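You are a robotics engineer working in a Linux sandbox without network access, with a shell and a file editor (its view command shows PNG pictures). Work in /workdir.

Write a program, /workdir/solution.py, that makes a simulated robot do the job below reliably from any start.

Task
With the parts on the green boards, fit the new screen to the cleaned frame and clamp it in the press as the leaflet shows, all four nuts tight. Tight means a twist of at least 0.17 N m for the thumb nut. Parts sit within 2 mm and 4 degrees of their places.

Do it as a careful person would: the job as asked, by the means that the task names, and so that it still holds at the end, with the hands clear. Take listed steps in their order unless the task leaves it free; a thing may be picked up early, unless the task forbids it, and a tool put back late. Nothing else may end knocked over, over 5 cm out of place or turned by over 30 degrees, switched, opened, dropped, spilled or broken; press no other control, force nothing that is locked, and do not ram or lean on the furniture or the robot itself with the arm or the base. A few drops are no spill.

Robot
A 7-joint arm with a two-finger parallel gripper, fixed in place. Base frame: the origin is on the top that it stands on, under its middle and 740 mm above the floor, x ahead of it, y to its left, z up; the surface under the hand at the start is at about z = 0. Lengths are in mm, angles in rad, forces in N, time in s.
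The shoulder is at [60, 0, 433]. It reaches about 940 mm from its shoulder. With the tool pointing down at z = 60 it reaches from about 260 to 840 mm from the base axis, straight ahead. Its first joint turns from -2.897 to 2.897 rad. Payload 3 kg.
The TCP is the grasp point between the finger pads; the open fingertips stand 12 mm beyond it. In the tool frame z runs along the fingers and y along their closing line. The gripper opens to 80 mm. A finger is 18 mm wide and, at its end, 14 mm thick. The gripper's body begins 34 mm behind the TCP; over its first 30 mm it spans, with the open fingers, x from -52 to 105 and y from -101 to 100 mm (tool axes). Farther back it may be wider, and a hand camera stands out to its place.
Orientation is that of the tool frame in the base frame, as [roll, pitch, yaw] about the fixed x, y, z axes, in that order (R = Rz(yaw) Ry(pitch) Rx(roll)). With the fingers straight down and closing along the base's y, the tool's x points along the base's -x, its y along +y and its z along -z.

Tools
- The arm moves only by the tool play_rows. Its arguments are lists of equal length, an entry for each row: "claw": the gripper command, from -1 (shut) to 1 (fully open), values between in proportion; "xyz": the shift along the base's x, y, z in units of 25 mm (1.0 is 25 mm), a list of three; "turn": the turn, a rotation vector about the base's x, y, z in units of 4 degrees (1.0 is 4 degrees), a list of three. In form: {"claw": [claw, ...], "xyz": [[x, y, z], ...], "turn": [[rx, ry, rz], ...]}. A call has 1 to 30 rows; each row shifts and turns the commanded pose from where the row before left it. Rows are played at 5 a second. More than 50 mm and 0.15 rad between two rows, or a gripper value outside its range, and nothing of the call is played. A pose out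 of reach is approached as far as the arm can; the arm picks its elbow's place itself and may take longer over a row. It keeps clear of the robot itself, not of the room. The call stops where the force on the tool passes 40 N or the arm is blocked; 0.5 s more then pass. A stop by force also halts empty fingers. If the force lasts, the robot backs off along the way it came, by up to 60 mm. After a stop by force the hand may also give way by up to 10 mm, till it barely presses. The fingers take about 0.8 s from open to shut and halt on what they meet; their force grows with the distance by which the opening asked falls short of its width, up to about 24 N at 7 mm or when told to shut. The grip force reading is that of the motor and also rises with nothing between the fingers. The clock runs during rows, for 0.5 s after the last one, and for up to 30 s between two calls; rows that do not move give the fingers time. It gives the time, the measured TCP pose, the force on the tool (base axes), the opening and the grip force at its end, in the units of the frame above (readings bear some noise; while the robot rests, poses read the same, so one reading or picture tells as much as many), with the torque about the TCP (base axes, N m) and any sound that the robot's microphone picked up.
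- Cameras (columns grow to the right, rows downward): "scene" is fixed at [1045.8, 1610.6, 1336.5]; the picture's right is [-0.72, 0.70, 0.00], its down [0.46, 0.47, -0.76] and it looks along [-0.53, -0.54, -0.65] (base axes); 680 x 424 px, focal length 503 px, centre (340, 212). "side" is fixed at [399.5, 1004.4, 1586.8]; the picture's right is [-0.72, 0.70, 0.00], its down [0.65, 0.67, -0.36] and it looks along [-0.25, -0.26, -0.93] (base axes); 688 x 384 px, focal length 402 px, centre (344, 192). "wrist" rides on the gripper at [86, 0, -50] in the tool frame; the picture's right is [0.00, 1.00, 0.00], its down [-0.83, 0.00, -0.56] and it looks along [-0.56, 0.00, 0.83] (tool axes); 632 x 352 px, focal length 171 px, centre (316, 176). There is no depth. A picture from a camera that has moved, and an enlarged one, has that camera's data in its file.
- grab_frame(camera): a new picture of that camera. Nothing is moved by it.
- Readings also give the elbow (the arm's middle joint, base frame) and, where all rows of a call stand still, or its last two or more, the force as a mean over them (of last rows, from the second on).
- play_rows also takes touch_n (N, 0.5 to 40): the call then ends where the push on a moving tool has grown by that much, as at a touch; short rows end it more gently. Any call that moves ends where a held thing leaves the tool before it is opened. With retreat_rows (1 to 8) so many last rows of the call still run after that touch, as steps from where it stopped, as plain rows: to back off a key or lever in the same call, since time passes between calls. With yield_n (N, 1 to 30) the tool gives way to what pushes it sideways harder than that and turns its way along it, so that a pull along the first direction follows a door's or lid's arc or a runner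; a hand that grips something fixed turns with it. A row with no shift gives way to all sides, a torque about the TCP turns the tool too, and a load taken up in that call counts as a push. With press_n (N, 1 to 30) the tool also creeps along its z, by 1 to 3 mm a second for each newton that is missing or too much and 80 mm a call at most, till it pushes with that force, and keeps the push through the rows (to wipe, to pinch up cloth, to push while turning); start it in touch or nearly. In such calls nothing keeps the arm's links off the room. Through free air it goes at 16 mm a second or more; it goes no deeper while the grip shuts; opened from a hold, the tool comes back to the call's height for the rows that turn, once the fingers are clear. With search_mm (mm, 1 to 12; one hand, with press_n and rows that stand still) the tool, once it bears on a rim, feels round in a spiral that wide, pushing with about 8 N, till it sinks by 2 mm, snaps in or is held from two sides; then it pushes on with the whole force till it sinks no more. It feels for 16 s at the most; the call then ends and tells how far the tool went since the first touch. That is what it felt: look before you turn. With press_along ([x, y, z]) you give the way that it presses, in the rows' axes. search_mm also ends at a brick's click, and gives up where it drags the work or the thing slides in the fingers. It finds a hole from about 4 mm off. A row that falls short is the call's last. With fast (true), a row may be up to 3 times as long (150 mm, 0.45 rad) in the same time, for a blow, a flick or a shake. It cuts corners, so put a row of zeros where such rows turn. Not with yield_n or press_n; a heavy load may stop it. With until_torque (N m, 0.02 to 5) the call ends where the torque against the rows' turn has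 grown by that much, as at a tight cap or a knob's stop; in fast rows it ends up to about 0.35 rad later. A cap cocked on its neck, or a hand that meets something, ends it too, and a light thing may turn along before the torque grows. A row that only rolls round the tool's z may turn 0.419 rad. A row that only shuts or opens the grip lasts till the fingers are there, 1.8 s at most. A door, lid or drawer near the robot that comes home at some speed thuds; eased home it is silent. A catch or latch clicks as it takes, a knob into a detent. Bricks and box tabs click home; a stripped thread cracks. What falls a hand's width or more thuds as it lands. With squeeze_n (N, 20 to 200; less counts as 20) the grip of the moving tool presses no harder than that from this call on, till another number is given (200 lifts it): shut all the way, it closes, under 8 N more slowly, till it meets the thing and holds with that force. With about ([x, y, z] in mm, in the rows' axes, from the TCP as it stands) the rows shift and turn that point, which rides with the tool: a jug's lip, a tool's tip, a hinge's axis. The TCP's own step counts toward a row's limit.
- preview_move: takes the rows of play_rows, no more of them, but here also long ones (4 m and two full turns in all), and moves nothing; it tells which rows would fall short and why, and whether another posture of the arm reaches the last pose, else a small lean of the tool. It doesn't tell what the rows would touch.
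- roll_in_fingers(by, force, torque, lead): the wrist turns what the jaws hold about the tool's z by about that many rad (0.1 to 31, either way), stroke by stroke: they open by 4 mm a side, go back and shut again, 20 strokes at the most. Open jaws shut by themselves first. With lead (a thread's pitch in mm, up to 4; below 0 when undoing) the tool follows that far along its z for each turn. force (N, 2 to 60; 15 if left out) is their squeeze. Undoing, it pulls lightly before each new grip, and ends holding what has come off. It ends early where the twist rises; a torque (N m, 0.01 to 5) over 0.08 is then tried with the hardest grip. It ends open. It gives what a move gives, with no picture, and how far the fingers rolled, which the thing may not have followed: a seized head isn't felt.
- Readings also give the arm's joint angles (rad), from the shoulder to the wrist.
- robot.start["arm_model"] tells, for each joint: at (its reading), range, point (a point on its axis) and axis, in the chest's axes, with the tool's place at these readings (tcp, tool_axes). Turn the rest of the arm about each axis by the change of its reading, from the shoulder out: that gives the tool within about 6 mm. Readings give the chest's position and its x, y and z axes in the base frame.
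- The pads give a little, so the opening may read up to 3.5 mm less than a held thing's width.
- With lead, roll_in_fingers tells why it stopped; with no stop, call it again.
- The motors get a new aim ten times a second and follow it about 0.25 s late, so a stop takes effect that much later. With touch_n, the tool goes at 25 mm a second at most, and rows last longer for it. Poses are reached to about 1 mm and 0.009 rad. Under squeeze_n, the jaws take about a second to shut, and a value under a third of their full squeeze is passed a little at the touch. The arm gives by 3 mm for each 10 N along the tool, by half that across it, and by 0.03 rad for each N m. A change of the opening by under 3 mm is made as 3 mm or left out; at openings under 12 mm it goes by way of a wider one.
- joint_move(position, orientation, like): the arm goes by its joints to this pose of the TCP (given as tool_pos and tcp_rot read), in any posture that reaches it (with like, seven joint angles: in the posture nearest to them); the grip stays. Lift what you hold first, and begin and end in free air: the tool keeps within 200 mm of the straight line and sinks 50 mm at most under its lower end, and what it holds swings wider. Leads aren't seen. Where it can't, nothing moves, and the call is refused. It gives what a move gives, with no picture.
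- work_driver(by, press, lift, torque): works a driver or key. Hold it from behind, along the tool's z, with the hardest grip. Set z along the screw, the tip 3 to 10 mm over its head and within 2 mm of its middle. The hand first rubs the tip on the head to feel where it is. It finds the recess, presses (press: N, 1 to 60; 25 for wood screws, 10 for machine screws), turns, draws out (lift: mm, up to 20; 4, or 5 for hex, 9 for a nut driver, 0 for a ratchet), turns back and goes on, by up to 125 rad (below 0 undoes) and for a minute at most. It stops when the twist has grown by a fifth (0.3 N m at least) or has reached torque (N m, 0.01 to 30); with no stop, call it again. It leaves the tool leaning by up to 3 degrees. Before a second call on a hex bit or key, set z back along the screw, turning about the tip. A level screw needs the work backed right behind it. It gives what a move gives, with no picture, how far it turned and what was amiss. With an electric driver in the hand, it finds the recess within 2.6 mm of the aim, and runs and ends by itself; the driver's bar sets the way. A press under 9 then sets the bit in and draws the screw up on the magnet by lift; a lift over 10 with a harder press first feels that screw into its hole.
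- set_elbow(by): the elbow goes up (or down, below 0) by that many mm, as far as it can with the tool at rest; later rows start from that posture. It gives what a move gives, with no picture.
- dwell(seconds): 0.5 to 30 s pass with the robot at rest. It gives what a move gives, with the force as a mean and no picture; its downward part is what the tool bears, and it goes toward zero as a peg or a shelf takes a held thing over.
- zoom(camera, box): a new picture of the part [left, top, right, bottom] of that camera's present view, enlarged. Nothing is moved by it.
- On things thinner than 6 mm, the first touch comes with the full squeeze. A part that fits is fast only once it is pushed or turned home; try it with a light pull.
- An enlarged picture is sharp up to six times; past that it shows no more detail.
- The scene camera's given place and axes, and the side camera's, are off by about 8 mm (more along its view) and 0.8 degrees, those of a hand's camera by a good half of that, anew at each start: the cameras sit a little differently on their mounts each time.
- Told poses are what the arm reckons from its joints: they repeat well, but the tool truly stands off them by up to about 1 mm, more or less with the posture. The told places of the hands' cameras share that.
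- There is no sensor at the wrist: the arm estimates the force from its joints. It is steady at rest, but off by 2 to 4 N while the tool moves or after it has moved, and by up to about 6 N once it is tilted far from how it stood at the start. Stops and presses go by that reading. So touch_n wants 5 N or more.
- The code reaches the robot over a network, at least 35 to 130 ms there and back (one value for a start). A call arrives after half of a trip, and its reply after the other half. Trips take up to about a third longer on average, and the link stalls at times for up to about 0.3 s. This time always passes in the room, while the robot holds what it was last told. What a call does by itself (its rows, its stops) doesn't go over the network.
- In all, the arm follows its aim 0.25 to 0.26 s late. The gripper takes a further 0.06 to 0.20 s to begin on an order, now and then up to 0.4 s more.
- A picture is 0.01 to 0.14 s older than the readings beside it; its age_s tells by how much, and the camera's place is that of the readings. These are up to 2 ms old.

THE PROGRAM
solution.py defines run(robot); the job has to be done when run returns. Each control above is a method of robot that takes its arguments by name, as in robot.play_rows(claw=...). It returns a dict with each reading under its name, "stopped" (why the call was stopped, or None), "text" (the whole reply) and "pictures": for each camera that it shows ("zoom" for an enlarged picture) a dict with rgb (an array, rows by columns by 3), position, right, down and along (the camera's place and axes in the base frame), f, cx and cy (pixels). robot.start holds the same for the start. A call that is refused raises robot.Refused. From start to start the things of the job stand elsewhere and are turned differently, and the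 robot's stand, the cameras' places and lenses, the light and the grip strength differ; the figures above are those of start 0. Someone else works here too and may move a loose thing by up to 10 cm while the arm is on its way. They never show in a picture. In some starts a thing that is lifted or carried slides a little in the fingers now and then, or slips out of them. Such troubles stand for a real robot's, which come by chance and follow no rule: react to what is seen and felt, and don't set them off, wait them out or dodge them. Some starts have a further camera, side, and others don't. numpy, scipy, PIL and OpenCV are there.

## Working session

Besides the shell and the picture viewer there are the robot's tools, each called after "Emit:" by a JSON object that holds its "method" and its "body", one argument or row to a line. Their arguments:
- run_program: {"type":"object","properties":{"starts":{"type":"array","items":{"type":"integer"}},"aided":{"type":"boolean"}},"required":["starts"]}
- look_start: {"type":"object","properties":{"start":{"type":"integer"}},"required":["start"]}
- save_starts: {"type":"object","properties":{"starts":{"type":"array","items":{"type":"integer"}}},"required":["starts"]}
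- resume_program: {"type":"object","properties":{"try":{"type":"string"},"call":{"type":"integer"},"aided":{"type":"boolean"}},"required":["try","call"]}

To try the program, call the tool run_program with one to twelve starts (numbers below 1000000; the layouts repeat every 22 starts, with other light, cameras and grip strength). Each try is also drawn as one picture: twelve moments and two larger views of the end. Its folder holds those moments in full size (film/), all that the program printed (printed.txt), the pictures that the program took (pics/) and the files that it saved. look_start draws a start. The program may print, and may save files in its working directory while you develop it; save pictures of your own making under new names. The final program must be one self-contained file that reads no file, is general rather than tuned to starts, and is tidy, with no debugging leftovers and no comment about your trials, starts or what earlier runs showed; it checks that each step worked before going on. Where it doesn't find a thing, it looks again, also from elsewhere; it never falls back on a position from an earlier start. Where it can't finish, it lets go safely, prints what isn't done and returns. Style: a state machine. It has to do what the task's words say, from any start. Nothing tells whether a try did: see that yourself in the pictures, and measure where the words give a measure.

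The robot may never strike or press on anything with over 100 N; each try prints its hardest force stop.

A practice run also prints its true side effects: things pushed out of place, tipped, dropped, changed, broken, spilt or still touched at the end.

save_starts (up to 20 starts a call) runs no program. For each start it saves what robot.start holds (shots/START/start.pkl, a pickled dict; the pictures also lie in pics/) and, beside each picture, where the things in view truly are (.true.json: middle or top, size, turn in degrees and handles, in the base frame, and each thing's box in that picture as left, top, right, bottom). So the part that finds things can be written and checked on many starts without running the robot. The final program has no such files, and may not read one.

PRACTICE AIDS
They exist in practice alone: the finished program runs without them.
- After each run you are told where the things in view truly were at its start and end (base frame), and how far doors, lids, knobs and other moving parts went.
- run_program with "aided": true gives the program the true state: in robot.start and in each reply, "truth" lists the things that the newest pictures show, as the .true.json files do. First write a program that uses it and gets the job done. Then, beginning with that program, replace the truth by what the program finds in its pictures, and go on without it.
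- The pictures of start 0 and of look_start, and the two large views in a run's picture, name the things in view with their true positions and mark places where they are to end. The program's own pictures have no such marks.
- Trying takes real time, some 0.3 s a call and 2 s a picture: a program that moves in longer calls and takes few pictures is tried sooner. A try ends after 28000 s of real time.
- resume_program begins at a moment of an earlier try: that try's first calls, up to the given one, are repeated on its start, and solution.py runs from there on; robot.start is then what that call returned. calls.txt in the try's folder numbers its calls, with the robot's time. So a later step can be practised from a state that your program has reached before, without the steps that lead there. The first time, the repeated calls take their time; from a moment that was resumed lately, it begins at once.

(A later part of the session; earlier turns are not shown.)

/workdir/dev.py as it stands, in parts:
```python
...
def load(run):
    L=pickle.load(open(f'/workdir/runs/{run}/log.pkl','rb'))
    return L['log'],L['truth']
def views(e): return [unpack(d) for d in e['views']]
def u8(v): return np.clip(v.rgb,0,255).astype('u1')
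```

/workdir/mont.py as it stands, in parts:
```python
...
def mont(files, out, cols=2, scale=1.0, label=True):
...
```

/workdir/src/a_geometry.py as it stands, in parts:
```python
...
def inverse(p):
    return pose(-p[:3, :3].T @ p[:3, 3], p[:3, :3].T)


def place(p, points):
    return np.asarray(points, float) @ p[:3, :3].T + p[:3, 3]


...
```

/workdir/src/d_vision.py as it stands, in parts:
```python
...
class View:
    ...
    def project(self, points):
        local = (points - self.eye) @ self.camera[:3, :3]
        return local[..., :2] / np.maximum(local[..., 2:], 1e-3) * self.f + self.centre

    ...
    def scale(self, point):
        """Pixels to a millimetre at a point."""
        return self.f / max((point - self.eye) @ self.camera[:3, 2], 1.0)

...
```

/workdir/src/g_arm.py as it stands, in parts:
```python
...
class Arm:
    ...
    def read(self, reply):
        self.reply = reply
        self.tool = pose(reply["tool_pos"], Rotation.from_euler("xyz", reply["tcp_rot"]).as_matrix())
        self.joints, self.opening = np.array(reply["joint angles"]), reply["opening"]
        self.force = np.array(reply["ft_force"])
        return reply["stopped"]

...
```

```bash
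cd /workdir && cat src/d_vision.py src/e_fitting.py src/f_hand.py
```

```text
# ----------------------------------------------------------------------------------------------
# Pictures: projection, colours, heights from several views, and the fitting of models.
# ----------------------------------------------------------------------------------------------

class View:
    """A picture with the pose of the camera, and of the tool that carried it."""

    def __init__(self, picture, camera, tool=None, white=(1.0, 1.0, 1.0)):
        self.rgb = picture["rgb"].astype("f4") / np.float32(white)
        self.size = np.array(self.rgb.shape[1::-1])
        self.f = picture["f"]
        self.centre = np.array([picture["cx"], picture["cy"]]) - 0.5
        self.camera, self.tool = camera, tool
        self.cache = {}

    @property
    def eye(self):
        return self.camera[:3, 3]

    def project(self, points):
        local = (points - self.eye) @ self.camera[:3, :3]
        return local[..., :2] / np.maximum(local[..., 2:], 1e-3) * self.f + self.centre

    def rays(self, pixels):
        flat = (pixels - self.centre) / self.f
        return np.concatenate([flat, np.ones_like(flat[..., :1])], -1) @ self.camera[:3, :3].T

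    def at_height(self, pixels, z):
        rays = self.rays(pixels)
        return self.eye + rays * ((z - self.eye[2]) / np.minimum(rays[..., 2], -1e-3))[..., None]

    def contains(self, pixels, margin=0):
        return ((pixels >= margin) & (pixels <= self.size - 1 - margin)).all(-1)

    def scale(self, point):
        """Pixels to a millimetre at a point."""
        return self.f / max((point - self.eye) @ self.camera[:3, 2], 1.0)

    def blurred(self, sigma):
        level = int(np.clip(np.round(2 * np.log2(sigma)), -1, 7))
        if level not in self.cache:
            self.cache[level] = cv2.GaussianBlur(self.rgb, (0, 0), 2 ** (level / 2))
        return self.cache[level]

    def sample(self, pixels, sigma=0.7):
        pixels = pixels.astype("f4")
        return cv2.remap(self.blurred(sigma), pixels[..., 0], pixels[..., 1], cv2.INTER_LINEAR,
                         borderMode=cv2.BORDER_REPLICATE)

    def homography(self, z):
        """From a level plane at height z to the picture."""
        lens = np.array([[self.f, 0, self.centre[0]], [0, self.f, self.centre[1]], [0, 0, 1]])
        return lens @ self.camera[:3, :3].T @ np.c_[X, Y, z * Z - self.eye]


def likeness(image, colour):
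    """How well, from 0 to 1, the pixels of a white-balanced picture pass for a colour."""
    def above(values, low, high):
        return np.clip((values - low) / (high - low), 0, 1)

    hue, saturation, value = np.moveaxis(cv2.cvtColor(np.float32(image), cv2.COLOR_RGB2HSV), -1, 0)
    if colour == DARK:
        return above(value, 120, 80)
    if colour == PALE:
        return above(value, 70, 110) * above(saturation, 0.25, 0.15)
    middle, width = {YELLOW: (46, 10), ORANGE: (24, 9), RED: (0, 10), GREEN: (145, 22), BLUE: (210, 15)}[colour]
    vivid = above(saturation, 0.15, 0.25) if colour == GREEN else above(saturation, 0.3, 0.45)
    return above(abs(wrap(hue - middle)), width + 6, width) * vivid * above(value, 25, 45)


def white_of(picture):
    """The gains that turn the bench's white into a grey of 200."""
    pixels = picture["rgb"].reshape(-1, 3).astype(float)
    light = pixels.min(1)
    low, high = np.percentile(light, (85, 97))
    return np.median(pixels[(light >= low) & (light <= high)], 0) / 200


def relief(views, heights, shrink):
    """Points on the edges that the views agree on, found by sweeping a level plane."""
    size = tuple(views[0].size // shrink)
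    small = np.array([[1, 0, 0.5 - shrink / 2], [0, 1, 0.5 - shrink / 2], [0, 0, shrink]])
    details = []
    for view in views:
        image = np.log(cv2.resize(view.rgb, size, interpolation=cv2.INTER_AREA) + 20)
        details.append(cv2.GaussianBlur(image, (0, 0), 0.7) - cv2.GaussianBlur(image, (0, 0), 1.6))

    def window(image):
        return cv2.blur(cv2.transform(image, np.ones((1, 3), "f4")), (5, 5))

    points = []
    for view, detail in zip(views, details):
        energy = window(detail * detail)
        sharp = cv2.transform(detail * detail, np.ones((1, 3), "f4"))
        floor = max(4 * np.median(sharp), 1e-4)
        rows, columns = np.nonzero((sharp > floor) & (energy > floor))
        gaps = [np.linalg.norm(other.eye - view.eye) for other in views]
        others = np.argsort(gaps)[1:6]
        likeness = np.empty((len(heights), len(others), len(rows)), "f4")
        for i, z in enumerate(heights):
            back = np.linalg.inv(small @ view.homography(z))
            for j, k in enumerate(others):
                warped = cv2.warpPerspective(details[k], small @ views[k].homography(z) @ back, size,
                                             flags=cv2.INTER_LINEAR | cv2.WARP_INVERSE_MAP)
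                both = (energy + window(warped * warped))[rows, columns]
                likeness[i, j] = 2 * window(warped * detail)[rows, columns] / both
        score = np.sort(likeness, 1)[:, -2:].mean(1)
        best = score.argmax(0)
        apart = abs(np.arange(len(heights))[:, None] - best) > 3
        sure = (score.max(0) > 0.75) & (score.max(0) > np.where(apart, score, -1).max(0) + 0.15)
        sure &= best < len(heights) - 1
        pixels = (np.c_[columns, rows][sure] + 0.5) * shrink - 0.5
        points.append(view.at_height(pixels, heights[best[sure]]))
    return points


def match_edges(view, edges, reach):
    """Looks across each edge sample, reach mm either way, for an edge in the picture.

    Gives the samples that are in the picture, the normals of the planes through the eye that
    hold the edges found, and how clear those edges are (0 to 1).
    """
    pixels = view.project(edges[:, POINT])
    inside = view.contains(pixels, 4)
    edges, pixels = edges[inside], pixels[inside]
    points = edges[:, POINT]
    if not len(points):
        return points, points, np.zeros(0)
    tangent = unit(view.project(points + 0.01 * edges[:, TANGENT]) - pixels)
    normal = tangent[:, ::-1] * (1, -1)
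    outward = view.project(points + 0.01 * edges[:, OUTWARD]) - pixels
    normal *= np.where((outward * normal).sum(1) < 0, -1, 1)[:, None]
    span = max(reach * view.scale(points.mean(0)), 1.5)
    step = max(span / 10, 0.5)
    offsets = step * np.arange(-round(span / step) - 2, round(span / step) + 3)
    line = pixels[:, None] + offsets[:, None] * normal[:, None]
    left, middle, right = (view.sample(line + 2 * k * step * tangent[:, None], 0.8 * step) for k in (-1, 0, 1))
    profile = (left + middle + right) / 3
    slope = profile[:, :-2] - profile[:, 2:]
    contrast = edges[:, CONTRAST, None]
    strength = np.where(contrast == 0, np.sqrt((slope ** 2).mean(2)), contrast * slope.mean(2))
    peak = (strength[:, 1:-1] >= strength[:, :-2]) & (strength[:, 1:-1] >= strength[:, 2:])
    liking = np.sqrt(np.maximum(strength[:, 1:-1], 0)) * peak * (1 - 0.6 * (offsets[2:-2] / span) ** 2)
    rows, best = np.arange(len(points)), liking.argmax(1)
    before, top, after = (strength[rows, best + i] for i in range(3))
    found = offsets[best + 2] + step * np.clip(0.5 * (before - after) / np.minimum(before - 2 * top + after, -1e-6), -1, 1)
    askew = np.sqrt(((left - right)[rows, best + 2] ** 2).mean(1)) / 2
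    noise = 1.0 + 0.012 * profile[rows, best + 2].mean(1) + askew
    clarity = peak[rows, best] * np.maximum(top, 0) ** 2 / (top ** 2 + noise ** 2)
    depth = -((pixels - view.centre) * normal).sum(1) - found
    return points, unit(np.c_[normal, depth / view.f]) @ view.camera[:3, :3].T, clarity


def edge_equations(view, model, reach, boxes=()):
    """The model's edge samples, their planes, their distances from those, and weights."""
    points, planes, clarity = match_edges(view, model.seen_from(view.eye, boxes)[0], reach)
    errors = ((points - view.eye) * planes).sum(1)
    tolerance = max(reach / 2, 0.8 / view.scale(points.mean(0))) if len(points) else 1.0
    return points, planes, errors, clarity / (1 + (errors / tolerance) ** 2) ** 2


def lever(points, planes, about):
    """How the distances from the planes change with a step of the points about a place."""
    return np.c_[planes, np.cross(points - about, planes)]


def fit(model, start, views, reaches, leeway=(30, 30, 30, 1, 1, 1), boxes=()):
    """Fits a model to pictures. Leeway is how far, in mm and rad, it is likely to be from start.

    Gives the pose and the share of its edges that the pictures bear out.
    """
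    where, spring = start, np.diag(1 / np.array(leeway, float) ** 2)
    for reach in reaches:
        matrix, pull, weights = np.zeros((6, 6)), np.zeros(6), []
        placed = model.at(where)
        for view in views:
            points, planes, errors, weight = edge_equations(view, placed, reach, boxes)
            change = lever(points, planes, where[:3, 3])
            matrix += change.T @ (change * weight[:, None]) / reach ** 2
            pull -= change.T @ (weight * errors) / reach ** 2
            weights.extend(weight)
        damping = np.diag([0.1, 0.1, 0.1, 10, 10, 10])
        where = moved(where, np.linalg.solve(matrix + spring + damping, pull + spring @ difference(start, where)))
    return where, np.sum(weights) / max(len(weights), 10)


def feature_maps(view, points, step, colours):
    """Edge directions and colours of a picture, at a level grid of points."""
    pixels = view.project(points)
    image = view.sample(pixels, 0.5 * step * view.scale(points.mean((0, 1))))
    shade = np.log(image + 20)
    slope = (cv2.Sobel(shade, -1, 1, 0) + 1j * cv2.Sobel(shade, -1, 0, 1)) / 8
    either, signed = (slope ** 2).mean(2), slope.mean(2)
    either, signed = either / (abs(either) + 0.03 ** 2), signed / (abs(signed) + 0.03)
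    maps = [either.real, either.imag, signed.real, signed.imag] + [likeness(image, c) for c in colours]
    inside = view.contains(pixels)
    return [cv2.GaussianBlur(np.float32(m * inside), (0, 0), 0.7) for m in maps]


def search(model, views, frame, turns, spans, step, count=4):
    """The best poses of a model, with their scores, among the given turns and all shifts of up
    to spans along the axes of a frame whose z points to the cameras' side."""
    colours = np.unique(model.skin[model.skin[:, COLOUR] >= 0, COLOUR])
    nx, ny, nz = (int(np.ceil(span / step)) for span in spans)
    rim = int(1.3 * np.linalg.norm(model.edges[:, POINT], axis=1).max() / step) + 2
    cells = [step * np.arange(-n - rim, n + rim + 1) for n in (nx, ny)]
    heights = step * np.arange(-nz, nz + 1)
    windows = []
    for view in views:
        maps = np.array([feature_maps(view, place(frame, grid(*cells, z)), step, colours) for z in heights])
        windows.append(np.lib.stride_tricks.sliding_window_view(maps, (2 * ny + 1, 2 * nx + 1), (2, 3)))
    results = []
    for turned in turns:
        placed, total = model.at(turned), 0
        for view, window in zip(views, windows):
            eye = place(inverse(frame), view.eye)

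            def flat(points):
                return (eye + (points - eye) * eye[2] / (eye[2] - points[:, 2:]))[:, :2] / step

            edges, skin = (rows[::len(rows) // 70 + 1] for rows in placed.seen_from(eye))
            spots = flat(edges[:, POINT])
            normal = unit(flat(edges[:, POINT] + 0.01 * edges[:, TANGENT]) - spots) @ (-1j, 1)
            normal *= np.sign((((flat(edges[:, POINT] + 0.01 * edges[:, OUTWARD]) - spots) @ (1, 1j)) / normal).real)
            signed = edges[:, CONTRAST] != 0
            wanted = np.where(signed, -edges[:, CONTRAST] * normal, normal ** 2) / max(len(edges), 1)
            channels = np.r_[2 * signed, 2 * signed + 1, 4 + np.searchsorted(colours, skin[:, COLOUR])]
            weights = np.r_[wanted.real, wanted.imag, np.full(len(skin), 0.5 / max(len(skin), 1))]
            columns, rows = np.clip(np.round(np.r_[spots, spots, flat(skin[:, POINT])]), -rim, rim).astype(int).T + rim
            total = total + np.einsum("s,hsyx->hyx", np.float32(weights), window[:, channels, rows, columns])
        k, j, i = np.unravel_index(total.argmax(), total.shape)
        results.append((total.max() / len(views), frame @ shift((i - nx) * step, (j - ny) * step, heights[k]) @ turned))
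    best = []
    for score, where in sorted(results, key=lambda result: -result[0]):
        apart = (difference(where, other) for _, other in best)
        if len(best) < count and all(np.linalg.norm(d[:3]) > 4 * step or np.linalg.norm(d[3:]) > 0.35 for d in apart):
            best.append((score, where))
    return best


# ----------------------------------------------------------------------------------------------
# The robot's own shape and reach.
# ----------------------------------------------------------------------------------------------

TIP = 12.0
HAND_BOXES = [box((-32, -101, -110), (32, 101, -34)), box((-53, -35, -90), (-32, 35, -44)),
              box((32, -30, -100), (97, 30, -48)), box((97, -30, -100), (112, 30, -60)),
              box((-62, -62, -300), (62, 62, -110))]


def finger_boxes(opening, tip=TIP):
    steps = ((9, 0, 14.4, -6.5, tip), (10, 4, 20, -14, -6.5), (11, 8, 26, -34, -14))
    return [box((-x, side * (opening / 2 + inner), back), (x, side * (opening / 2 + outer), front))
            for x, inner, outer, back, front in steps for side in (1, -1)]


def finger_model(opening):
    """The edges of the fingers that the wrist camera sees, in the tool's frame."""
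    lines = (((9.0, 9.39, -5.5), (9.0, 9.39, 8.2), Y, -1), ((8.87, 14.29, -5.5), (8.87, 14.29, 8.2), Y, 0),
             ((9.0, 1.5, 9.17), (9.0, 8.4, 9.17), Z, -1), ((-8.0, 1.5, -6.22), (-8.0, 7.0, -6.22), -Z, -1),
             ((9.2, 17.0, -8.63), (10.24, 23.51, -20.0), Y, 0))
    model = Model()
    for start, end, outward, contrast in lines:
        model += edge_model(np.linspace(start, end, 12), unit(np.subtract(end, start)), X, X, outward, 0, contrast)
    model += skin_model(np.linspace((9, 3, -4), (9, 7, 7), 8), X, DARK)
    model = model.at(shift(y=opening / 2))
    return model + model.at(np.diag([1.0, -1, 1, 1]))


class Chain:
    """The arm's kinematics, for telling what is in easy reach."""

    def __init__(self, start):
        model, chest = start["arm_model"], np.array(start["chest position"])
        self.at, self.axes = np.array(model["at"]), unit(model["axis"])
        self.points = np.array(model["point"]) + chest
        self.low, self.high = np.transpose(model["range"])
        self.tool = pose(model["tcp"] + chest, Rotation.from_matrix(np.transpose(model["tool_axes"])).as_matrix())
        self.shoulder = self.points[0]

    def forward(self, joints):
        """The tool's pose and how it moves with each joint."""
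        link, points, axes = np.eye(4), [], []
        rotations = Rotation.from_rotvec(self.axes * (joints - self.at)[:, None]).as_matrix()
        for rotation, point, axis in zip(rotations, self.points, self.axes):
            points.append(place(link, point))
            axes.append(link[:3, :3] @ axis)
            link = link @ pose(point - rotation @ point, rotation)
        tool = link @ self.tool
        return tool, np.c_[np.cross(axes, tool[:3, 3] - points), axes].T

    def polar(self, tool):
        """A tool pose as bearing, radius, height, the wrist's twist, and lean (three numbers)."""
        away = tool[:3, 3] - self.shoulder
        lean = unit(np.cross(-Z, tool[:3, 2])) * np.radians(angle(-Z, tool[:3, 2]))
        yaw = heading(Rotation.from_rotvec(-lean).apply(-tool[:3, 0]))
        return np.r_[heading(away), np.hypot(*away[:2]), tool[2, 3], wrap(yaw - heading(away) - 45) + 45, lean]

    def unpolar(self, values):
        bearing, radius, height, twist = values[:4]
        position = self.shoulder * (1, 1, 0) + place(turn(Z, bearing), (radius, 0, height))
        return nudge(np.r_[position, values[4:]]) @ tool_down(bearing + twist)

    def solve(self, goal):
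        """Joint angles with the elbow up that hold the tool at a pose; None if it is out of reach."""
        values = self.polar(goal)
        joints = np.array([np.radians(values[0]), 0.5, 0, 2.0, 0, 0.7, -np.radians(values[3])])
        across = place(turn(Z, values[0]), Y)
        in_plane = self.unpolar(np.r_[values[:4], across * (across @ values[4:])])
        weights = np.array([1, 1, 1, 300, 300, 300])
        low, high = self.low + (0.1, 0.1, 0.1, 0.55, 0.1, 0.02, 0.15), self.high - (0.1, 0.1, 0.1, 0.02, 0.1, 0.1, 0.15)
        for target, rounds in ((in_plane, 8), (goal, 30)):
            for _ in range(rounds):
                tool, change = self.forward(joints)
                error, change = difference(target, tool) * weights, change * weights[:, None]
                if np.linalg.norm(error) < 0.5:
                    break
                held = ((joints <= low) | (joints >= high)) * 1e4
                step = np.linalg.solve(change.T @ change + np.diag(50 + held), change.T @ error)
                joints = np.clip(joints + step * min(1, 0.4 / abs(step).max()), low, high)
        return joints if np.linalg.norm(error) < 0.5 else None
```

```bash
cd /workdir && cat src/g_arm.py src/h_bench.py
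```

```text
class Trouble(Exception):
    """Something didn't go as planned; the step is tried again."""


class Dropped(Trouble):
    """The held thing has left the fingers."""


class Arm:
    """Moves the tool and works the fingers. Every move starts from the measured pose."""

    def __init__(self, robot):
        self.robot, self.chain, self.claw = robot, Chain(robot.start), 1.0
        self.read(robot.start)

    def read(self, reply):
        self.reply = reply
        self.tool = pose(reply["tool_pos"], Rotation.from_euler("xyz", reply["tcp_rot"]).as_matrix())
        self.joints, self.opening = np.array(reply["joint angles"]), reply["opening"]
        self.force = np.array(reply["ft_force"])
        return reply["stopped"]

    def play(self, steps, **options):
        """Plays steps of six numbers as rows. Gives why they were stopped, if they were."""
        for first in range(0, len(steps), 30):
            rows = np.array(steps[first:first + 30])
            stopped = self.read(self.robot.play_rows(claw=[self.claw] * len(rows), xyz=(rows[:, :3] / 25).tolist(),
                                                     turn=(np.degrees(rows[:, 3:]) / 4).tolist(), **options))
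            if stopped:
                return stopped
        return None

    def steps_through(self, goals, stride):
        steps, last = [], self.tool
        for goal in goals:
            step = difference(goal, last)
            count = int(max(np.linalg.norm(step[:3]) / stride, np.linalg.norm(step[3:]) / 0.14)) + 1
            steps, last = steps + [step / count] * count, goal
        return steps

    def move(self, *goals, stride=48.0):
        """Moves through free air."""
        stopped = self.play(self.steps_through(goals, stride))
        if stopped:
            raise Trouble(f"a move was stopped: {stopped}")
        if np.linalg.norm(self.tool[:3, 3] - goals[-1][:3, 3]) > 6:
            raise Trouble("a move fell short")

    def feel(self, goal, stride=1.0, touch=6.0):
        """Moves slowly until it gets there or touches something. Tells whether it touched."""
        return bool(self.play(self.steps_through([goal], stride), touch_n=touch))

    def settle(self, goal, points, tolerance, tries=12, slack=0.5):
        """Corrects the pose until points of the tool's frame are within tolerance of their
        places sideways, and within slack in height."""
        for _ in range(tries):
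            errors = place(goal, points) - place(self.tool, points)
            if np.hypot(*errors[:, :2].T).max() < tolerance and abs(errors[:, 2].mean()) < slack:
                return
            self.move(moved(self.tool, 0.8 * difference(goal, self.tool)))

    def set_opening(self, opening):
        self.claw = float(np.clip(opening / 40 - 1, -1, 1))
        self.play([np.zeros(6)])

    def take_posture(self, goal):
        """Goes by the joints to a pose in free air, with the elbow up."""
        joints = self.chain.solve(goal)
        if joints is not None:
            orientation = Rotation.from_matrix(goal[:3, :3]).as_euler("xyz")
            self.read(self.robot.joint_move(position=goal[:3, 3].tolist(), orientation=orientation.tolist(),
                                            like=joints.tolist()))

    def raise_elbow(self):
        if abs(self.joints[2]) > 0.3:
            self.read(self.robot.set_elbow(by=200))

    def can_follow(self, stations):
        """Asks the robot whether it could go through the stations, from where it is."""
        poses = [self.tool]
        for station in stations:
            poses += self.arc(poses[-1], station, 250, 0.9)
        poses = [poses[int(round(i))] for i in np.linspace(0, len(poses) - 1, min(len(poses), 31))]
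        rows = np.array([difference(b, a) for a, b in zip(poses, poses[1:])])
        try:
            reply = self.robot.preview_move(claw=[self.claw] * len(rows), xyz=(rows[:, :3] / 25).tolist(),
                                            turn=(np.degrees(rows[:, 3:]) / 4).tolist())
        except self.robot.Refused:
            return False
        return "fall short" not in reply["text"]

    def arc(self, start, goal, stride=44.0, turning_stride=0.135):
        """Poses that swing round the base from start to goal, the way that the wrist can turn."""
        a, b = self.chain.polar(start), self.chain.polar(goal)
        change = abs(b - a)
        length = np.linalg.norm((np.radians(change[0]) * max(a[1], b[1]), change[1], change[2]))
        turning = np.radians(abs((b - a)[0] + (b - a)[3])) + np.linalg.norm(change[4:])
        count = int(max(length / stride, turning / turning_stride)) + 1
        return [self.chain.unpolar(a + (b - a) * (i + 1) / count) for i in range(count)]


class Camera:
    """The wrist camera. Its true place on the hand is measured on the fingers and the press."""

    WIDE, MIDDLE = (120, 0, 512, 218), (160, 45, 472, 219)

    def __init__(self, arm):
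        self.arm = arm
        self.lens = picture = arm.robot.start["pictures"]["wrist"]
        axes = Rotation.from_matrix(np.c_[picture["right"], picture["down"], picture["along"]]).as_matrix()
        self.mount = inverse(arm.tool) @ pose(picture["position"], axes)
        self.white = white_of(picture)
        self.finger_views = []

    def view(self, picture):
        return View(picture, self.arm.tool @ self.mount, self.arm.tool, self.white)

    def zoom(self, bounds):
        return self.view(self.arm.robot.zoom(camera="wrist", box=[float(b) for b in bounds])["pictures"]["zoom"])

    def shoot(self, points):
        """An enlarged picture that holds the given points."""
        whole = self.view(self.lens)
        pixels = np.clip(whole.project(np.asarray(points)), 0, whole.size)
        shape = whole.size / whole.size[0]
        size = shape * np.clip((np.ptp(pixels, axis=0) / shape).max(), whole.size[0] / 6, whole.size[0])
        corner = np.clip((pixels.min(0) + pixels.max(0) - size) / 2, 0, whole.size - size)
        return self.zoom(np.r_[corner, corner + size])

    def shoot_around(self, middle, radius):
        return self.shoot(middle + radius * np.array([X, -X, Y, -Y]) @ self.arm.tool[:3, :3].T)

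    def look_at_fingers(self):
        """Keeps a picture of the empty fingers, and sets the camera's place by it."""
        fingers = finger_model(self.arm.opening)
        view = self.shoot(place(self.arm.tool, fingers.edges[:, POINT] * (1, 1.25, 1.6)))
        view.camera, view.tool, where = self.mount, np.eye(4), np.eye(4)
        if not self.finger_views:
            front = pose((9, 0, 0), np.c_[Y, Z, X])
            where = search(fingers.at(inverse(front)), [view], front, [np.eye(4)], (14, 18, 18), 1.0)[0][1] @ inverse(front)
        where, _ = fit(fingers, where, [view], (2, 1.5, 1, 0.7, 0.5), (30, 30, 30, 0.005, 0.005, 0.005))
        self.mount = inverse(where) @ self.mount
        self.finger_views.append((view, fingers))

    def calibrate(self, model, where, views, reaches):
        """Fits the camera's place and the pose of a level thing together. Gives that pose."""
        for reach in reaches:
            matrix, pull = np.diag([0.01, 0.01, 0.01, 10, 10, 10, 0.01, 0.01, 0.01, 1e9, 1e9, 10]), np.zeros(12)
            for view, thing, moves in [(v, model.at(where), 1) for v in views] + [(*f, 0) for f in self.finger_views]:
                view.camera = view.tool @ self.mount
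                points, planes, errors, weights = edge_equations(view, thing, reach if moves else 0.5)
                own = -lever(place(inverse(view.tool), points), planes @ view.tool[:3, :3], self.mount[:3, 3])
                change = np.c_[own, moves * lever(points, planes, where[:3, 3])]
                weights = weights * (min(view.scale(where[:3, 3]) / 2, 1) ** 2 if moves else 10)
                matrix += change.T @ (change * weights[:, None])
                pull -= change.T @ (weights * errors)
            step = np.linalg.solve(matrix, pull)
            self.mount, where = moved(self.mount, step[:6]), upright(moved(where, step[6:]))
        for view in views:
            view.camera = view.tool @ self.mount
        return where


# ----------------------------------------------------------------------------------------------
# What stands on the bench, as points, and ways through the room that keep clear of it.
# ----------------------------------------------------------------------------------------------

STAND = box((-215, -145, 65), (155, 220, 105))


def thinned(points, cell):
    return points[np.unique(np.round(points / cell), axis=0, return_index=True)[1]]


def agreed(clouds, radius):
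    """The points that the relief of another view bears out."""
    trees = [cKDTree(cloud) for cloud in clouds]
    kept = []
    for cloud in clouds:
        near = sum(np.isfinite(tree.query(cloud, [3], distance_upper_bound=radius)[0][:, 0]) for tree in trees)
        kept.append(cloud[near >= 2])
    return np.vstack(kept)


def clusters(points, gap):
    """The points in groups that lie more than a gap apart."""
    pairs = cKDTree(points).query_pairs(gap, output_type="ndarray")
    links = coo_matrix((np.ones(len(pairs)), pairs.T), (len(points),) * 2)
    count, labels = connected_components(links, directed=False)
    return [points[labels == label] for label in range(count)]


def tall_things(points):
    """The outsides of leaflets and other large things, closed down to the bench."""
    hulls = [np.zeros((0, 3))]
    points = thinned(points[(points[:, 2] > 28) & (distance_to(points, [STAND]) > 25)], 5)
    for group in clusters(points, 12):
        if (group[:, 2] > 80).sum() > 100:
            hull = ConvexHull(np.vstack([group, group * (1, 1, 0)]), qhull_options="QJ")
            low, high = hull.min_bound - 20, hull.max_bound + 20
            cells = np.mgrid[low[0]:high[0]:7, low[1]:high[1]:7, 20:high[2]:7].reshape(3, -1).T
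            outside = np.full(len(cells), -np.inf)
            for face in hull.equations:
                outside = np.maximum(outside, cells @ face[:3] + face[3])
            hulls.append(cells[abs(outside) < 5])
    return np.vstack(hulls)


def box_skin(middle, half, step):
    outline = rectangle(2 * half[0], 2 * half[1])
    return place(middle, (wall(outline, -half[2], half[2], step) + patch(outline, half[2], step)).skin[:, POINT])


def lowest(tool, boxes):
    return min(place(tool, middle[:3, 3])[2] - abs(tool[2, :3] @ middle[:3, :3]) @ half for middle, half in boxes)


def clearance(tool, boxes, points, limit):
    """How far boxes of the tool's frame are from the bench and from points, up to a limit."""
    bottom = lowest(tool, boxes)
    local = place(inverse(tool), points[points[:, 2] > bottom - limit])
    result = min(bottom, limit)
    for middle, half in boxes:
        near = local[(abs(local - middle[:3, 3]) < abs(middle[:3, :3]) @ half + limit).all(1)]
        result = distance_to(near, [(middle, half)]).min(initial=result)
    return result
```

```bash
cd /workdir && cat src/i_scout.py devtail.py exp.py dev.py build.sh mont.py
```

```text
class Scout:
    """Looks at the bench, keeps its map, and takes the hand from place to place."""

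    def __init__(self, arm, camera):
        self.arm, self.camera = arm, camera
        self.press = None
        self.tall = box_skin(*STAND, 8)
        self.low = np.zeros((0, 3))
        self.survey_views = []

    def obstacles(self):
        return np.vstack([self.tall, self.low])

    def way(self, start, goal, boxes, margin=10.0):
        """The stations of the lowest clear way between two poses; None if there is none."""
        points, base = self.obstacles(), min(start[2, 3], goal[2, 3])
        for height in np.r_[base:base + 100:10, base + 100:480:30]:
            a, b = (shift(z=max(height - p[2, 3], 0)) @ p for p in (start, goal))
            if all(clearance(p, boxes, points, margin) >= margin for p in self.arm.arc(a, b, 15)[::-1] + [a]):
                pairs = zip((a, b, goal), (start, a, b))
                return [p for p, last in pairs if abs(difference(p, last)).max() > 0.005]
        return None

    def route(self, start, goals, boxes):
        """Like way, through several goals."""
        stations = []
        for before, goal in zip([start] + goals, goals):
            way = self.way(before, goal, boxes)
            if way is None:
                return None
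            stations += way
        return stations

    def hand(self, load=()):
        return HAND_BOXES + finger_boxes(self.arm.opening) + list(load)

    def travel(self, goal, load=()):
        stations = self.way(self.arm.tool, goal, self.hand(load))
        if stations is None:
            raise Trouble("there is no clear way")
        for station in stations:
            self.arm.move(*self.arm.arc(self.arm.tool, station))

    def eye_at(self, point, yaw, pitch):
        """The tool's pose that has the camera at a point."""
        turned = tool_down(yaw, pitch)
        return shift(*(point - place(turned, self.camera.mount[:3, 3]))) @ turned

    def find_press(self):
        arm, camera = self.arm, self.camera
        arm.move(shift(z=max(400 - arm.tool[2, 3], 0)) @ arm.tool)
        first = arm.chain.polar(arm.tool)[0]
        for bearing in sorted((first, 0, 60, -60, 120, -120), key=lambda b: abs(b - first)):
            arm.take_posture(arm.chain.unpolar(np.r_[bearing, 450, 430, 0, 0, 0, 0]) @ turn(Y, 12))
            view = camera.zoom((60, 0, 572, 212))
            below = pose((*view.eye[:2], 12)) @ turn(Z, bearing) @ shift(x=120)
            for _, guess in search(PRESS, [view], below, [turn(Z, a) for a in range(0, 360, 5)], (330, 550, 0), 5.0, 3):
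                close = camera.shoot_around(guess[:3, 3], 125)
                _, guess = search(PRESS, [close], guess, [turn(Z, a + b) for a in (0, 180) for b in range(-8, 9, 2)], (16, 16, 6), 2.0)[0]
                where, score = fit(PRESS, guess, [close], (4, 3, 2, 1.5, 1), (30, 30, 5, 0.003, 0.003, 1))
                if score > 0.4:
                    self.press = upright(where)
                    return
        raise Trouble("the press isn't to be seen")

    def overhead(self, x, y, z, pitch):
        """A reachable pose near the one with the camera over a place of the press's frame."""
        tool = self.eye_at(place(self.press, (x, y, z)), heading(-self.press[:3, 1]), pitch)
        away = (tool[:3, 3] - self.arm.chain.shoulder) * (1, 1, 0)
        tool = shift(*(unit(away) * np.clip(np.linalg.norm(away), 290, 760) - away)) @ tool
        for _ in range(12):
            if self.arm.chain.solve(tool) is not None:
                return tool
            tool = shift(*(unit(away) * (20 if np.linalg.norm(away) < 450 else -20))) @ tool
        return None

    def pictures_from(self, tools, bounds):
        views = []
        for tool in tools:
            if tool is not None and all(np.linalg.norm((tool - view.tool)[:3, 3]) > 40 for view in views):
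                self.arm.move(*self.arm.arc(self.arm.tool, tool))
                views.append(self.camera.zoom(bounds))
        return views

    def survey(self):
        """Flies over the bench and maps it."""
        arm, camera = self.arm, self.camera
        arm.move(shift(z=max(340 - arm.tool[2, 3], 0)) @ arm.tool)
        columns = (-340, -160, 20, 200)
        spots = [(x, y) for y, order in ((170, 1), (10, -1), (-150, 1)) for x in columns[::order]]
        views = self.pictures_from([self.overhead(x, y, 410, 25) for x, y in spots], camera.MIDDLE)
        spots = ((-60, 60, 420), (-130, 60, 460), (-130, 130, 410), (-200, 60, 420))
        fronts = self.pictures_from([self.overhead(*spot, -18) for spot in spots], camera.WIDE)
        self.press = camera.calibrate(PRESS, self.press, views + fronts, (6, 4, 3, 2, 1.5))
        self.low = thinned(agreed(relief(views, np.arange(-6, 60, 2.0), 2), 3), 2)
        self.tall = np.vstack([box_skin(*STAND, 8), tall_things(agreed(relief(fronts, np.arange(-10, 310, 4.0), 2), 6))])
        self.survey_views = views + fronts

    def viewpoints(self, target, height, yaws=()):
        """Three clear and reachable poses from which the camera sees a point from different sides."""
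        boxes, points = self.hand(), self.obstacles()
        self.arm.raise_elbow()
        now = heading(-self.arm.tool[:3, 0])
        patterns = ((15, ((-0.45, 0.4), (-0.45, -0.4), (0.25, 0))), (0, ((-0.75, 0.35), (-0.75, -0.35), (-0.15, 0))),
                    (-20, ((-1.1, 0.35), (-1.1, -0.35), (-0.5, 0))))
        options = [(abs(wrap(yaw - now)) / 90 + 2 * rank + 6 * (scale - 1), yaw, rank, scale)
                   for yaw in yaws or now + np.arange(0, 360, 30) for rank in range(3) for scale in (1, 1.25, 1.6, 2.2)]
        for _, yaw, rank, scale in sorted(options):
            pitch, offsets = patterns[rank]
            eyes = [target + place(turn(Z, yaw), (x, y, 1)) * height * scale for x, y in offsets]
            tools = [self.eye_at(eye, yaw, pitch) for eye in eyes]
            if (all(clearance(shift(z=rise) @ tool, boxes, points, 15) >= 15 for tool in tools for rise in (0, 40, 80, 140))
                    and all(cKDTree(np.linspace(eye, target + 15 * Z, 40)).query(self.tall)[0].min() > 10 for eye in eyes)
                    and all(self.arm.chain.solve(tool) is not None for tool in tools)):
                tools.sort(key=lambda tool: np.linalg.norm((tool - self.arm.tool)[:3, 3]))
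                stations = self.route(self.arm.tool, tools, boxes)
                if stations and self.arm.can_follow(stations):
                    return tools
        raise Trouble("there is no place to look from")

    def inspect(self, target, radius, height, yaws=()):
        """Three close pictures of a place."""
        views = []
        for tool in self.viewpoints(target, height, yaws):
            self.travel(tool)
            views.append(self.camera.shoot_around(target, radius))
        return views

    def measure_press(self):
        views = self.inspect(self.press[:3, 3], 90, 190, [heading(-self.press[:3, 1]) + a for a in (0, 20, -20)])
        self.arm.set_opening(30)
        self.camera.look_at_fingers()
        self.arm.set_opening(80)
        views += self.inspect(self.press[:3, 3], 105, 190, [heading(self.press[:3, 0]) + a for a in (0, 20, -20)])
        self.press = self.camera.calibrate(PRESS, self.press, views, (3, 2, 1.5, 1, 0.8, 0.6, 0.6))
        return views


# ---- development only
import pickle, time, traceback
np.set_printoptions(precision=2, suppress=True, linewidth=200)
LOG = []
TRUTH = {}
CALLS = []
def pack(v): return dict(rgb=v.raw, f=v.f, centre=v.centre, camera=v.camera, tool=v.tool, white=v.white)
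_vi = View.__init__
def _init(self, picture, camera, tool=None, white=(1., 1., 1.)):
    _vi(self, picture, camera, tool, white); self.raw = picture['rgb']; self.white = white
View.__init__ = _init
def keep(tag, views=(), **k): LOG.append(dict(tag=tag, views=[pack(v) for v in views], **k))
class Spy:
    def __init__(s, robot): s.r = robot; s.start = robot.start; s.Refused = robot.Refused; s.n = 0; s.note(robot.start)
    def note(s, r):
        T = r.get('truth', [])
        for t in T if isinstance(T, list) else T['things']: TRUTH[(t['name'], tuple(t['centre']))] = t
    def __getattr__(s, name):
        def call(**k):
            r = getattr(s.r, name)(**k); s.n += 1; s.note(r)
            CALLS.append((s.n, name, {a: b for a, b in k.items() if a not in ('xyz', 'turn', 'claw')}, len(k.get('claw', ())), r.get('text')))
            if r.get('stopped'): print('  call', s.n, name, 'STOP', r['stopped'])
            return r
        return call
def save():
    with open('log.pkl', 'wb') as f: pickle.dump(dict(log=LOG, calls=CALLS, truth=list(TRUTH.values())), f)
def run(robot):
    robot=Spy(robot); arm=Arm(robot); cam=Camera(arm); sc=Scout(arm,cam)
    try:
        cam.look_at_fingers(); m0=cam.mount; sc.find_press(); p0=sc.press; sc.survey(); m1=cam.mount; p1=sc.press
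        keep('survey',sc.survey_views,low=sc.low,tall=sc.tall,press=sc.press)
        V=sc.measure_press(); S=np.array([1,1,1,1e3,1e3,1e3])
        keep('press',V,press=sc.press,mount=cam.mount); keep('fingers',[f[0] for f in cam.finger_views])
        print(difference(m1,cam.mount)*S,sc.press[2,3]); done=set()
        for _ in range(2):
          for key,t in list(TRUTH.items()):
            n=t['name']
            if key in done or not any(k in n for k in ('cleaned phone frame','selfie','earpiece','replacement screen','pressure pad','press plate','end stop','stop sleeve','thumb nut','fingerprint')): continue
            big=max(t['size'])>100; done.add(key)
            try: keep(n,sc.inspect(np.array(t['centre']),95 if big else 45,190 if big else 160),truth=t)
            except Trouble as e: print(n,t['centre'],e,robot.n)
    except Exception: traceback.print_exc()
    save()
import glob,pickle,time,os,sys
for _f in sorted(glob.glob('/workdir/src/[a-y]_*.py')): exec(compile(open(_f).read(),_f,'exec'))
from mont import mont
np.set_printoptions(precision=2, suppress=True, linewidth=200)
def toolpose(r): return pose(r['tool_pos'],Rotation.from_euler('xyz',r['tcp_rot']).as_matrix())
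def cloudpic(pts,P,xr=(-620,520),yr=(-420,420),res=1.2,zmax=40):
    q=place(inverse(P),pts); im=np.zeros((int((yr[1]-yr[0])/res),int((xr[1]-xr[0])/res),3),'u1')
    o=np.argsort(pts[:,2]); z=pts[o,2]; q=q[o]
    v=np.where(z<zmax,z/zmax*170,170+(z-zmax)/(280-zmax)*85); col=cv2.applyColorMap(np.clip(v,0,255).astype('u1')[:,None],cv2.COLORMAP_TURBO)[:,0,::-1]
    u=((q[:,0]-xr[0])/res).astype(int); w=((yr[1]-q[:,1])/res).astype(int); k=(u>=0)&(u<im.shape[1]-1)&(w>=0)&(w<im.shape[0]-1)
    for a in (0,1):
        for b in (0,1): im[w[k]+a,u[k]+b]=col[k]
    return im
def draw(view,model,scale=2,boxes=(),im=None,col=(255,0,0)):
    if im is None: im=cv2.resize(np.clip(view.rgb,0,255).astype('u1'),None,fx=scale,fy=scale,interpolation=cv2.INTER_CUBIC)
    for u in view.project(model.seen_from(view.eye,boxes)[0][:,POINT]):
        if abs(u).max()<5000: cv2.circle(im,tuple(int(round(x)) for x in ((u+.5)*scale-.5)*16),12,col,-1,cv2.LINE_AA,4)
    return im
def planeview(view,F,xr,yr,res,step=5,gamma=1):
    xs=np.arange(xr[0],xr[1],res); ys=np.arange(yr[1],yr[0],-res)
    uv=view.project(place(F,grid(xs,ys))).astype('f4')
    im=np.clip(cv2.remap(view.rgb,uv[...,0],uv[...,1],cv2.INTER_CUBIC),0,255); im=(255*(im/255.)**gamma).astype('u1'); ov=im.copy()
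    if not step: return im
    for x in np.arange(np.ceil(xr[0]/step)*step,xr[1],step):
        u=int(round((x-xr[0])/res)); cv2.line(ov,(u,0),(u,im.shape[0]),(255,0,255),1); cv2.putText(im,f'{x:g}',(u+2,10),0,.4,(255,0,0))
    for y in np.arange(np.ceil(yr[0]/step)*step,yr[1],step):
        v=int(round((yr[1]-y)/res)); cv2.line(ov,(0,v),(im.shape[1],v),(255,0,255),1); cv2.putText(im,f'{y:g}',(2,v-2),0,.4,(255,0,0))
    return cv2.addWeighted(im,.8,ov,.2,0)
def unpack(d):
    v=View(dict(rgb=d['rgb'],f=d['f'],cx=d['centre'][0]+.5,cy=d['centre'][1]+.5),d['camera'],d['tool'],d['white']); return v
def load(run):
    L=pickle.load(open(f'/workdir/runs/{run}/log.pkl','rb'))
    return L['log'],L['truth']
def views(e): return [unpack(d) for d in e['views']]
def u8(v): return np.clip(v.rgb,0,255).astype('u1')
#!/bin/bash
# build.sh [final | file...]
cd /workdir; cat src/[a-z]_*.py > solution.py
if [ "$1" != final ]; then cat devtail.py "$@" >> solution.py; fi
python3 -m py_compile solution.py && wc -l solution.py
import sys
from PIL import Image, ImageDraw
def mont(files, out, cols=2, scale=1.0, label=True):
    ims=[Image.open(f).convert('RGB') if isinstance(f,str) else Image.fromarray(f) for f in files]
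    if scale!=1: ims=[i.resize((int(i.width*scale),int(i.height*scale)),Image.LANCZOS) for i in ims]
    w=max(i.width for i in ims); h=max(i.height for i in ims)
    rows=(len(ims)+cols-1)//cols
    M=Image.new('RGB',(w*cols,h*rows))
    for k,i in enumerate(ims):
        if label:
            d=ImageDraw.Draw(i); t=files[k].split('/')[-1] if isinstance(files[k],str) else str(k)
            d.rectangle([0,0,6*len(t)+4,12],fill=(0,0,0)); d.text((2,0),t,fill=(255,255,0))
        M.paste(i,((k%cols)*w,(k//cols)*h))
    M.save(out)
if __name__=='__main__':
    mont(sys.argv[4:], sys.argv[1], int(sys.argv[2]), float(sys.argv[3]))
```

View /workdir/start0/pics/000_scene.png

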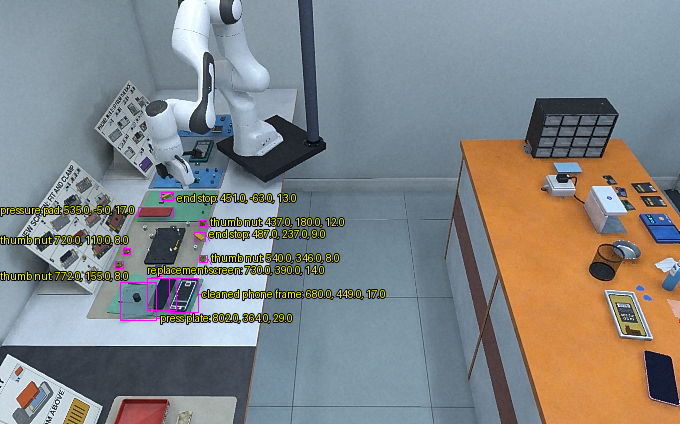

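```bash
cd /workdir && cat > t12.py <<'EOF'
exec(open('dev.py').read())
for run in ['014_start4','014_start6','014_start7','014_start9','014_start11','014_start13','014_start18','014_start19','012_start0']:
    L,T=load(run)
    print(run,[e['tag'][:8] for e in L])
L,T=load('014_start7')
P=[e for e in L if e['tag']=='press'][0]['press']
for t in T:
    print(t['name'], place(inverse(P),t['centre']), t['size'], {k:v for k,v in t.items() if k not in('name','centre','size','box')})
EOF
python3 t12.py
```

```text
014_start4 ['survey', 'press', 'fingers', 'cleaned ', 'selfie c', 'fingerpr', 'replacem', 'pressure', 'press pl', 'end stop', 'end stop', 'stop sle', 'stop sle', 'stop sle', 'thumb nu', 'thumb nu', 'thumb nu', 'thumb nu', 'earpiece', 'stop sle']
014_start6 ['survey', 'press', 'fingers', 'cleaned ', 'replacem', 'pressure', 'press pl', 'end stop', 'end stop', 'stop sle', 'stop sle', 'stop sle', 'stop sle', 'thumb nu', 'thumb nu', 'thumb nu', 'thumb nu', 'selfie c', 'earpiece']
014_start7 ['survey', 'press', 'fingers', 'cleaned ', 'selfie c', 'earpiece', 'replacem', 'pressure', 'press pl', 'end stop', 'end stop', 'stop sle', 'stop sle', 'stop sle', 'thumb nu', 'thumb nu', 'thumb nu', 'thumb nu', 'fingerpr', 'stop sle']
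014_start9 ['survey', 'press', 'fingers', 'cleaned ', 'earpiece', 'replacem', 'pressure', 'press pl', 'end stop', 'end stop', 'stop sle', 'stop sle', 'stop sle', 'stop sle', 'thumb nu', 'thumb nu', 'thumb nu', 'fingerpr', 'selfie c']
014_start11 ['survey', 'press', 'fingers', 'cleaned ', 'selfie c', 'earpiece', 'replacem', 'pressure', 'press pl', 'end stop', 'end stop', 'stop sle', 'stop sle', 'stop sle', 'thumb nu', 'thumb nu', 'thumb nu', 'thumb nu', 'fingerpr', 'stop sle']
014_start13 ['survey', 'press', 'fingers', 'cleaned ', 'replacem', 'pressure', 'press pl', 'end stop', 'stop sle', 'stop sle', 'stop sle', 'thumb nu', 'thumb nu', 'thumb nu', 'thumb nu', 'stop sle', 'fingerpr', 'selfie c', 'earpiece']
014_start18 ['survey', 'press', 'fingers', 'cleaned ', 'fingerpr', 'replacem', 'pressure', 'press pl', 'end stop', 'end stop', 'stop sle', 'stop sle', 'stop sle', 'stop sle', 'thumb nu', 'thumb nu', 'thumb nu', 'thumb nu', 'earpiece', 'selfie c', 'thumb nu', 'thumb nu', 'thumb nu']
014_start19 ['survey', 'press', 'fingers', 'cleaned ', 'replacem', 'pressure', 'press pl', 'end stop', 'end stop', 'stop sle', 'thumb nu', 'thumb nu', 'thumb nu', 'thumb nu', 'selfie c', 'earpiece', 'stop sle', 'stop sle', 'stop sle', 'fingerpr']
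012_start0 ['survey', 'press', 'fingers', 'cleaned ', 'selfie c', 'earpiece', 'replacem', 'pressure', 'press pl', 'end stop', 'end stop', 'stop sle', 'stop sle', 'stop sle', 'stop sle', 'thumb nu', 'thumb nu', 'thumb nu', 'thumb nu', 'fingerpr']
cleaned phone frame [251.95 113.96   4.48] [136.0, 60.0, 8.0] {'yaw': -138.0, 'tilt': 0, 'foot_top_z': [13.0, 21.0]}
selfie camera [-182.92  101.91    2.48] [9.0, 9.0, 4.0] {'yaw': -135.0, 'tilt': 0, 'foot_top_z': [13.0, 18.0]}
earpiece [-232.42  101.91    2.48] [7.0, 13.0, 4.0] {'yaw': -135.0, 'tilt': 0, 'foot_top_z': [13.0, 17.0]}
replacement screen [247.71  36.18   1.48] [133.0, 57.0, 2.0] {'yaw': -138.0, 'tilt': 0, 'foot_top_z': [13.0, 15.0]}
pressure pad [-180.79  -88.3     4.48] [126.0, 52.0, 7.0] {'yaw': -45.0, 'tilt': 0, 'foot_top_z': [13.0, 20.0]}
press plate [152.96 -24.64  16.48] [138.0, 104.0, 31.0] {'yaw': -174.0, 'tilt': 2, 'foot_top_z': [12.0, 46.0]}
end stop [-117.15  -47.29   -4.52] [16.0, 50.0, 17.0] {'yaw': -144.0, 'tilt': 90, 'foot_top_z': [0.0, 16.0]}
end stop [-271.99 -257.31   -3.52] [16.0, 50.0, 17.0] {'yaw': 142.0, 'tilt': 0, 'foot_top_z': [0.0, 17.0]}
stop sleeve [-232.41  -76.29    0.48] [14.0, 14.0, 16.0] {'yaw': -69.0, 'tilt': 0, 'foot_top_z': [5.0, 21.0]}
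stop sleeve [-278.38   41.8     0.48] [14.0, 14.0, 16.0] {'yaw': -119.0, 'tilt': 0, 'foot_top_z': [5.0, 21.0]}
stop sleeve [-344.14   63.71   -5.52] [14.0, 14.0, 16.0] {'yaw': 136.0, 'tilt': 90, 'foot_top_z': [-3.0, 16.0]}
thumb nut [104.16 148.6   -4.52] [25.0, 25.0, 15.0] {'yaw': -112.0, 'tilt': 0, 'foot_top_z': [0.0, 15.0]}
thumb nut [ -42.19 -139.2    -4.52] [25.0, 25.0, 15.0] {'yaw': 151.0, 'tilt': 0, 'foot_top_z': [0.0, 15.0]}
thumb nut [-58.48 162.73  -4.52] [25.0, 25.0, 15.0] {'yaw': -5.0, 'tilt': 0, 'foot_top_z': [0.0, 15.0]}
thumb nut [-223.94  171.2    -4.52] [25.0, 25.0, 15.0] {'yaw': -99.0, 'tilt': 0, 'foot_top_z': [0.0, 15.0]}
wide green parts board [-233.12  -16.18   -5.52] [190.0, 280.0, 14.0] {'yaw': -135.0, 'tilt': 0, 'foot_top_z': [0.0, 14.0]}
fingerprint reader [-211.22  233.43  -10.52] [11.0, 12.0, 4.0] {'yaw': 11.0, 'tilt': 0, 'foot_top_z': [0.0, 4.0]}
stop sleeve [-247.99  223.53   -4.52] [14.0, 14.0, 16.0] {'yaw': 151.0, 'tilt': 0, 'foot_top_z': [0.0, 16.0]}
green main board [-390.81   24.11    2.48] [27.0, 36.0, 3.0] {'yaw': -135.0, 'tilt': 0, 'foot_top_z': [13.0, 16.0]}
narrow green parts board [245.59  14.26  -5.52] [170.0, 280.0, 13.0] {'yaw': -138.0, 'tilt': 0, 'foot_top_z': [0.0, 13.0]}
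leaflet [  22.87 -270.72  120.48] [420.0, 193.0, 265.0] {'yaw': -135.0, 'tilt': 0, 'foot_top_z': [0.0, 265.0]}
camera glass [-420.49 -121.55    2.48] [33.0, 18.0, 4.0] {'yaw': -135.0, 'tilt': 0, 'foot_top_z': [13.0, 17.0]}
ear speaker [-378.79   98.36    3.48] [9.0, 15.0, 5.0] {'yaw': -135.0, 'tilt': 0, 'foot_top_z': [13.0, 18.0]}
```

```bash
cd /workdir && cat > t12.py <<'EOF'
exec(open('dev.py').read())
runs=['014_start4','014_start6','014_start7','014_start9','014_start11','014_start13','014_start18','014_start19','012_start0']
D={r:load(r)[0] for r in runs}
def crop(v,c,rad,size=200):
    u=v.project(np.array(c,float)); s=rad*v.scale(np.array(c,float))
    M=np.array([[size/(2*s),0,size/2-u[0]*size/(2*s)],[0,size/(2*s),size/2-u[1]*size/(2*s)]])
    return cv2.warpAffine(u8(v),M,(size,size),flags=cv2.INTER_CUBIC)
for name,rad,fn in (('stop sleeve',20,'sl'),('thumb nut',24,'nut'),('end stop',36,'stop')):
    ims=[]
    for r in runs:
        for e in D[r]:
            if e['tag']==name:
                V=views(e); ims.append(crop(V[len(ims)%3],e['truth']['centre'],rad,160 if fn!='stop' else 240))
    mont(ims,f'v/{fn}.png',9 if fn!='stop' else 6,label=False)
ims=[]
for name in ('fingerprint reader','earpiece','selfie camera'):
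    for r in runs:
        es=[e for e in D[r] if e['tag']==name]
        for e in es[:1]:
            V=views(e); ims.append(crop(V[len(ims)%3],e['truth']['centre'],14,160))
        if not es: ims.append(np.zeros((160,160,3),'u1'))
mont(ims,'v/small.png',9,label=False)
EOF
python3 t12.py
```

```text
(no output)
```

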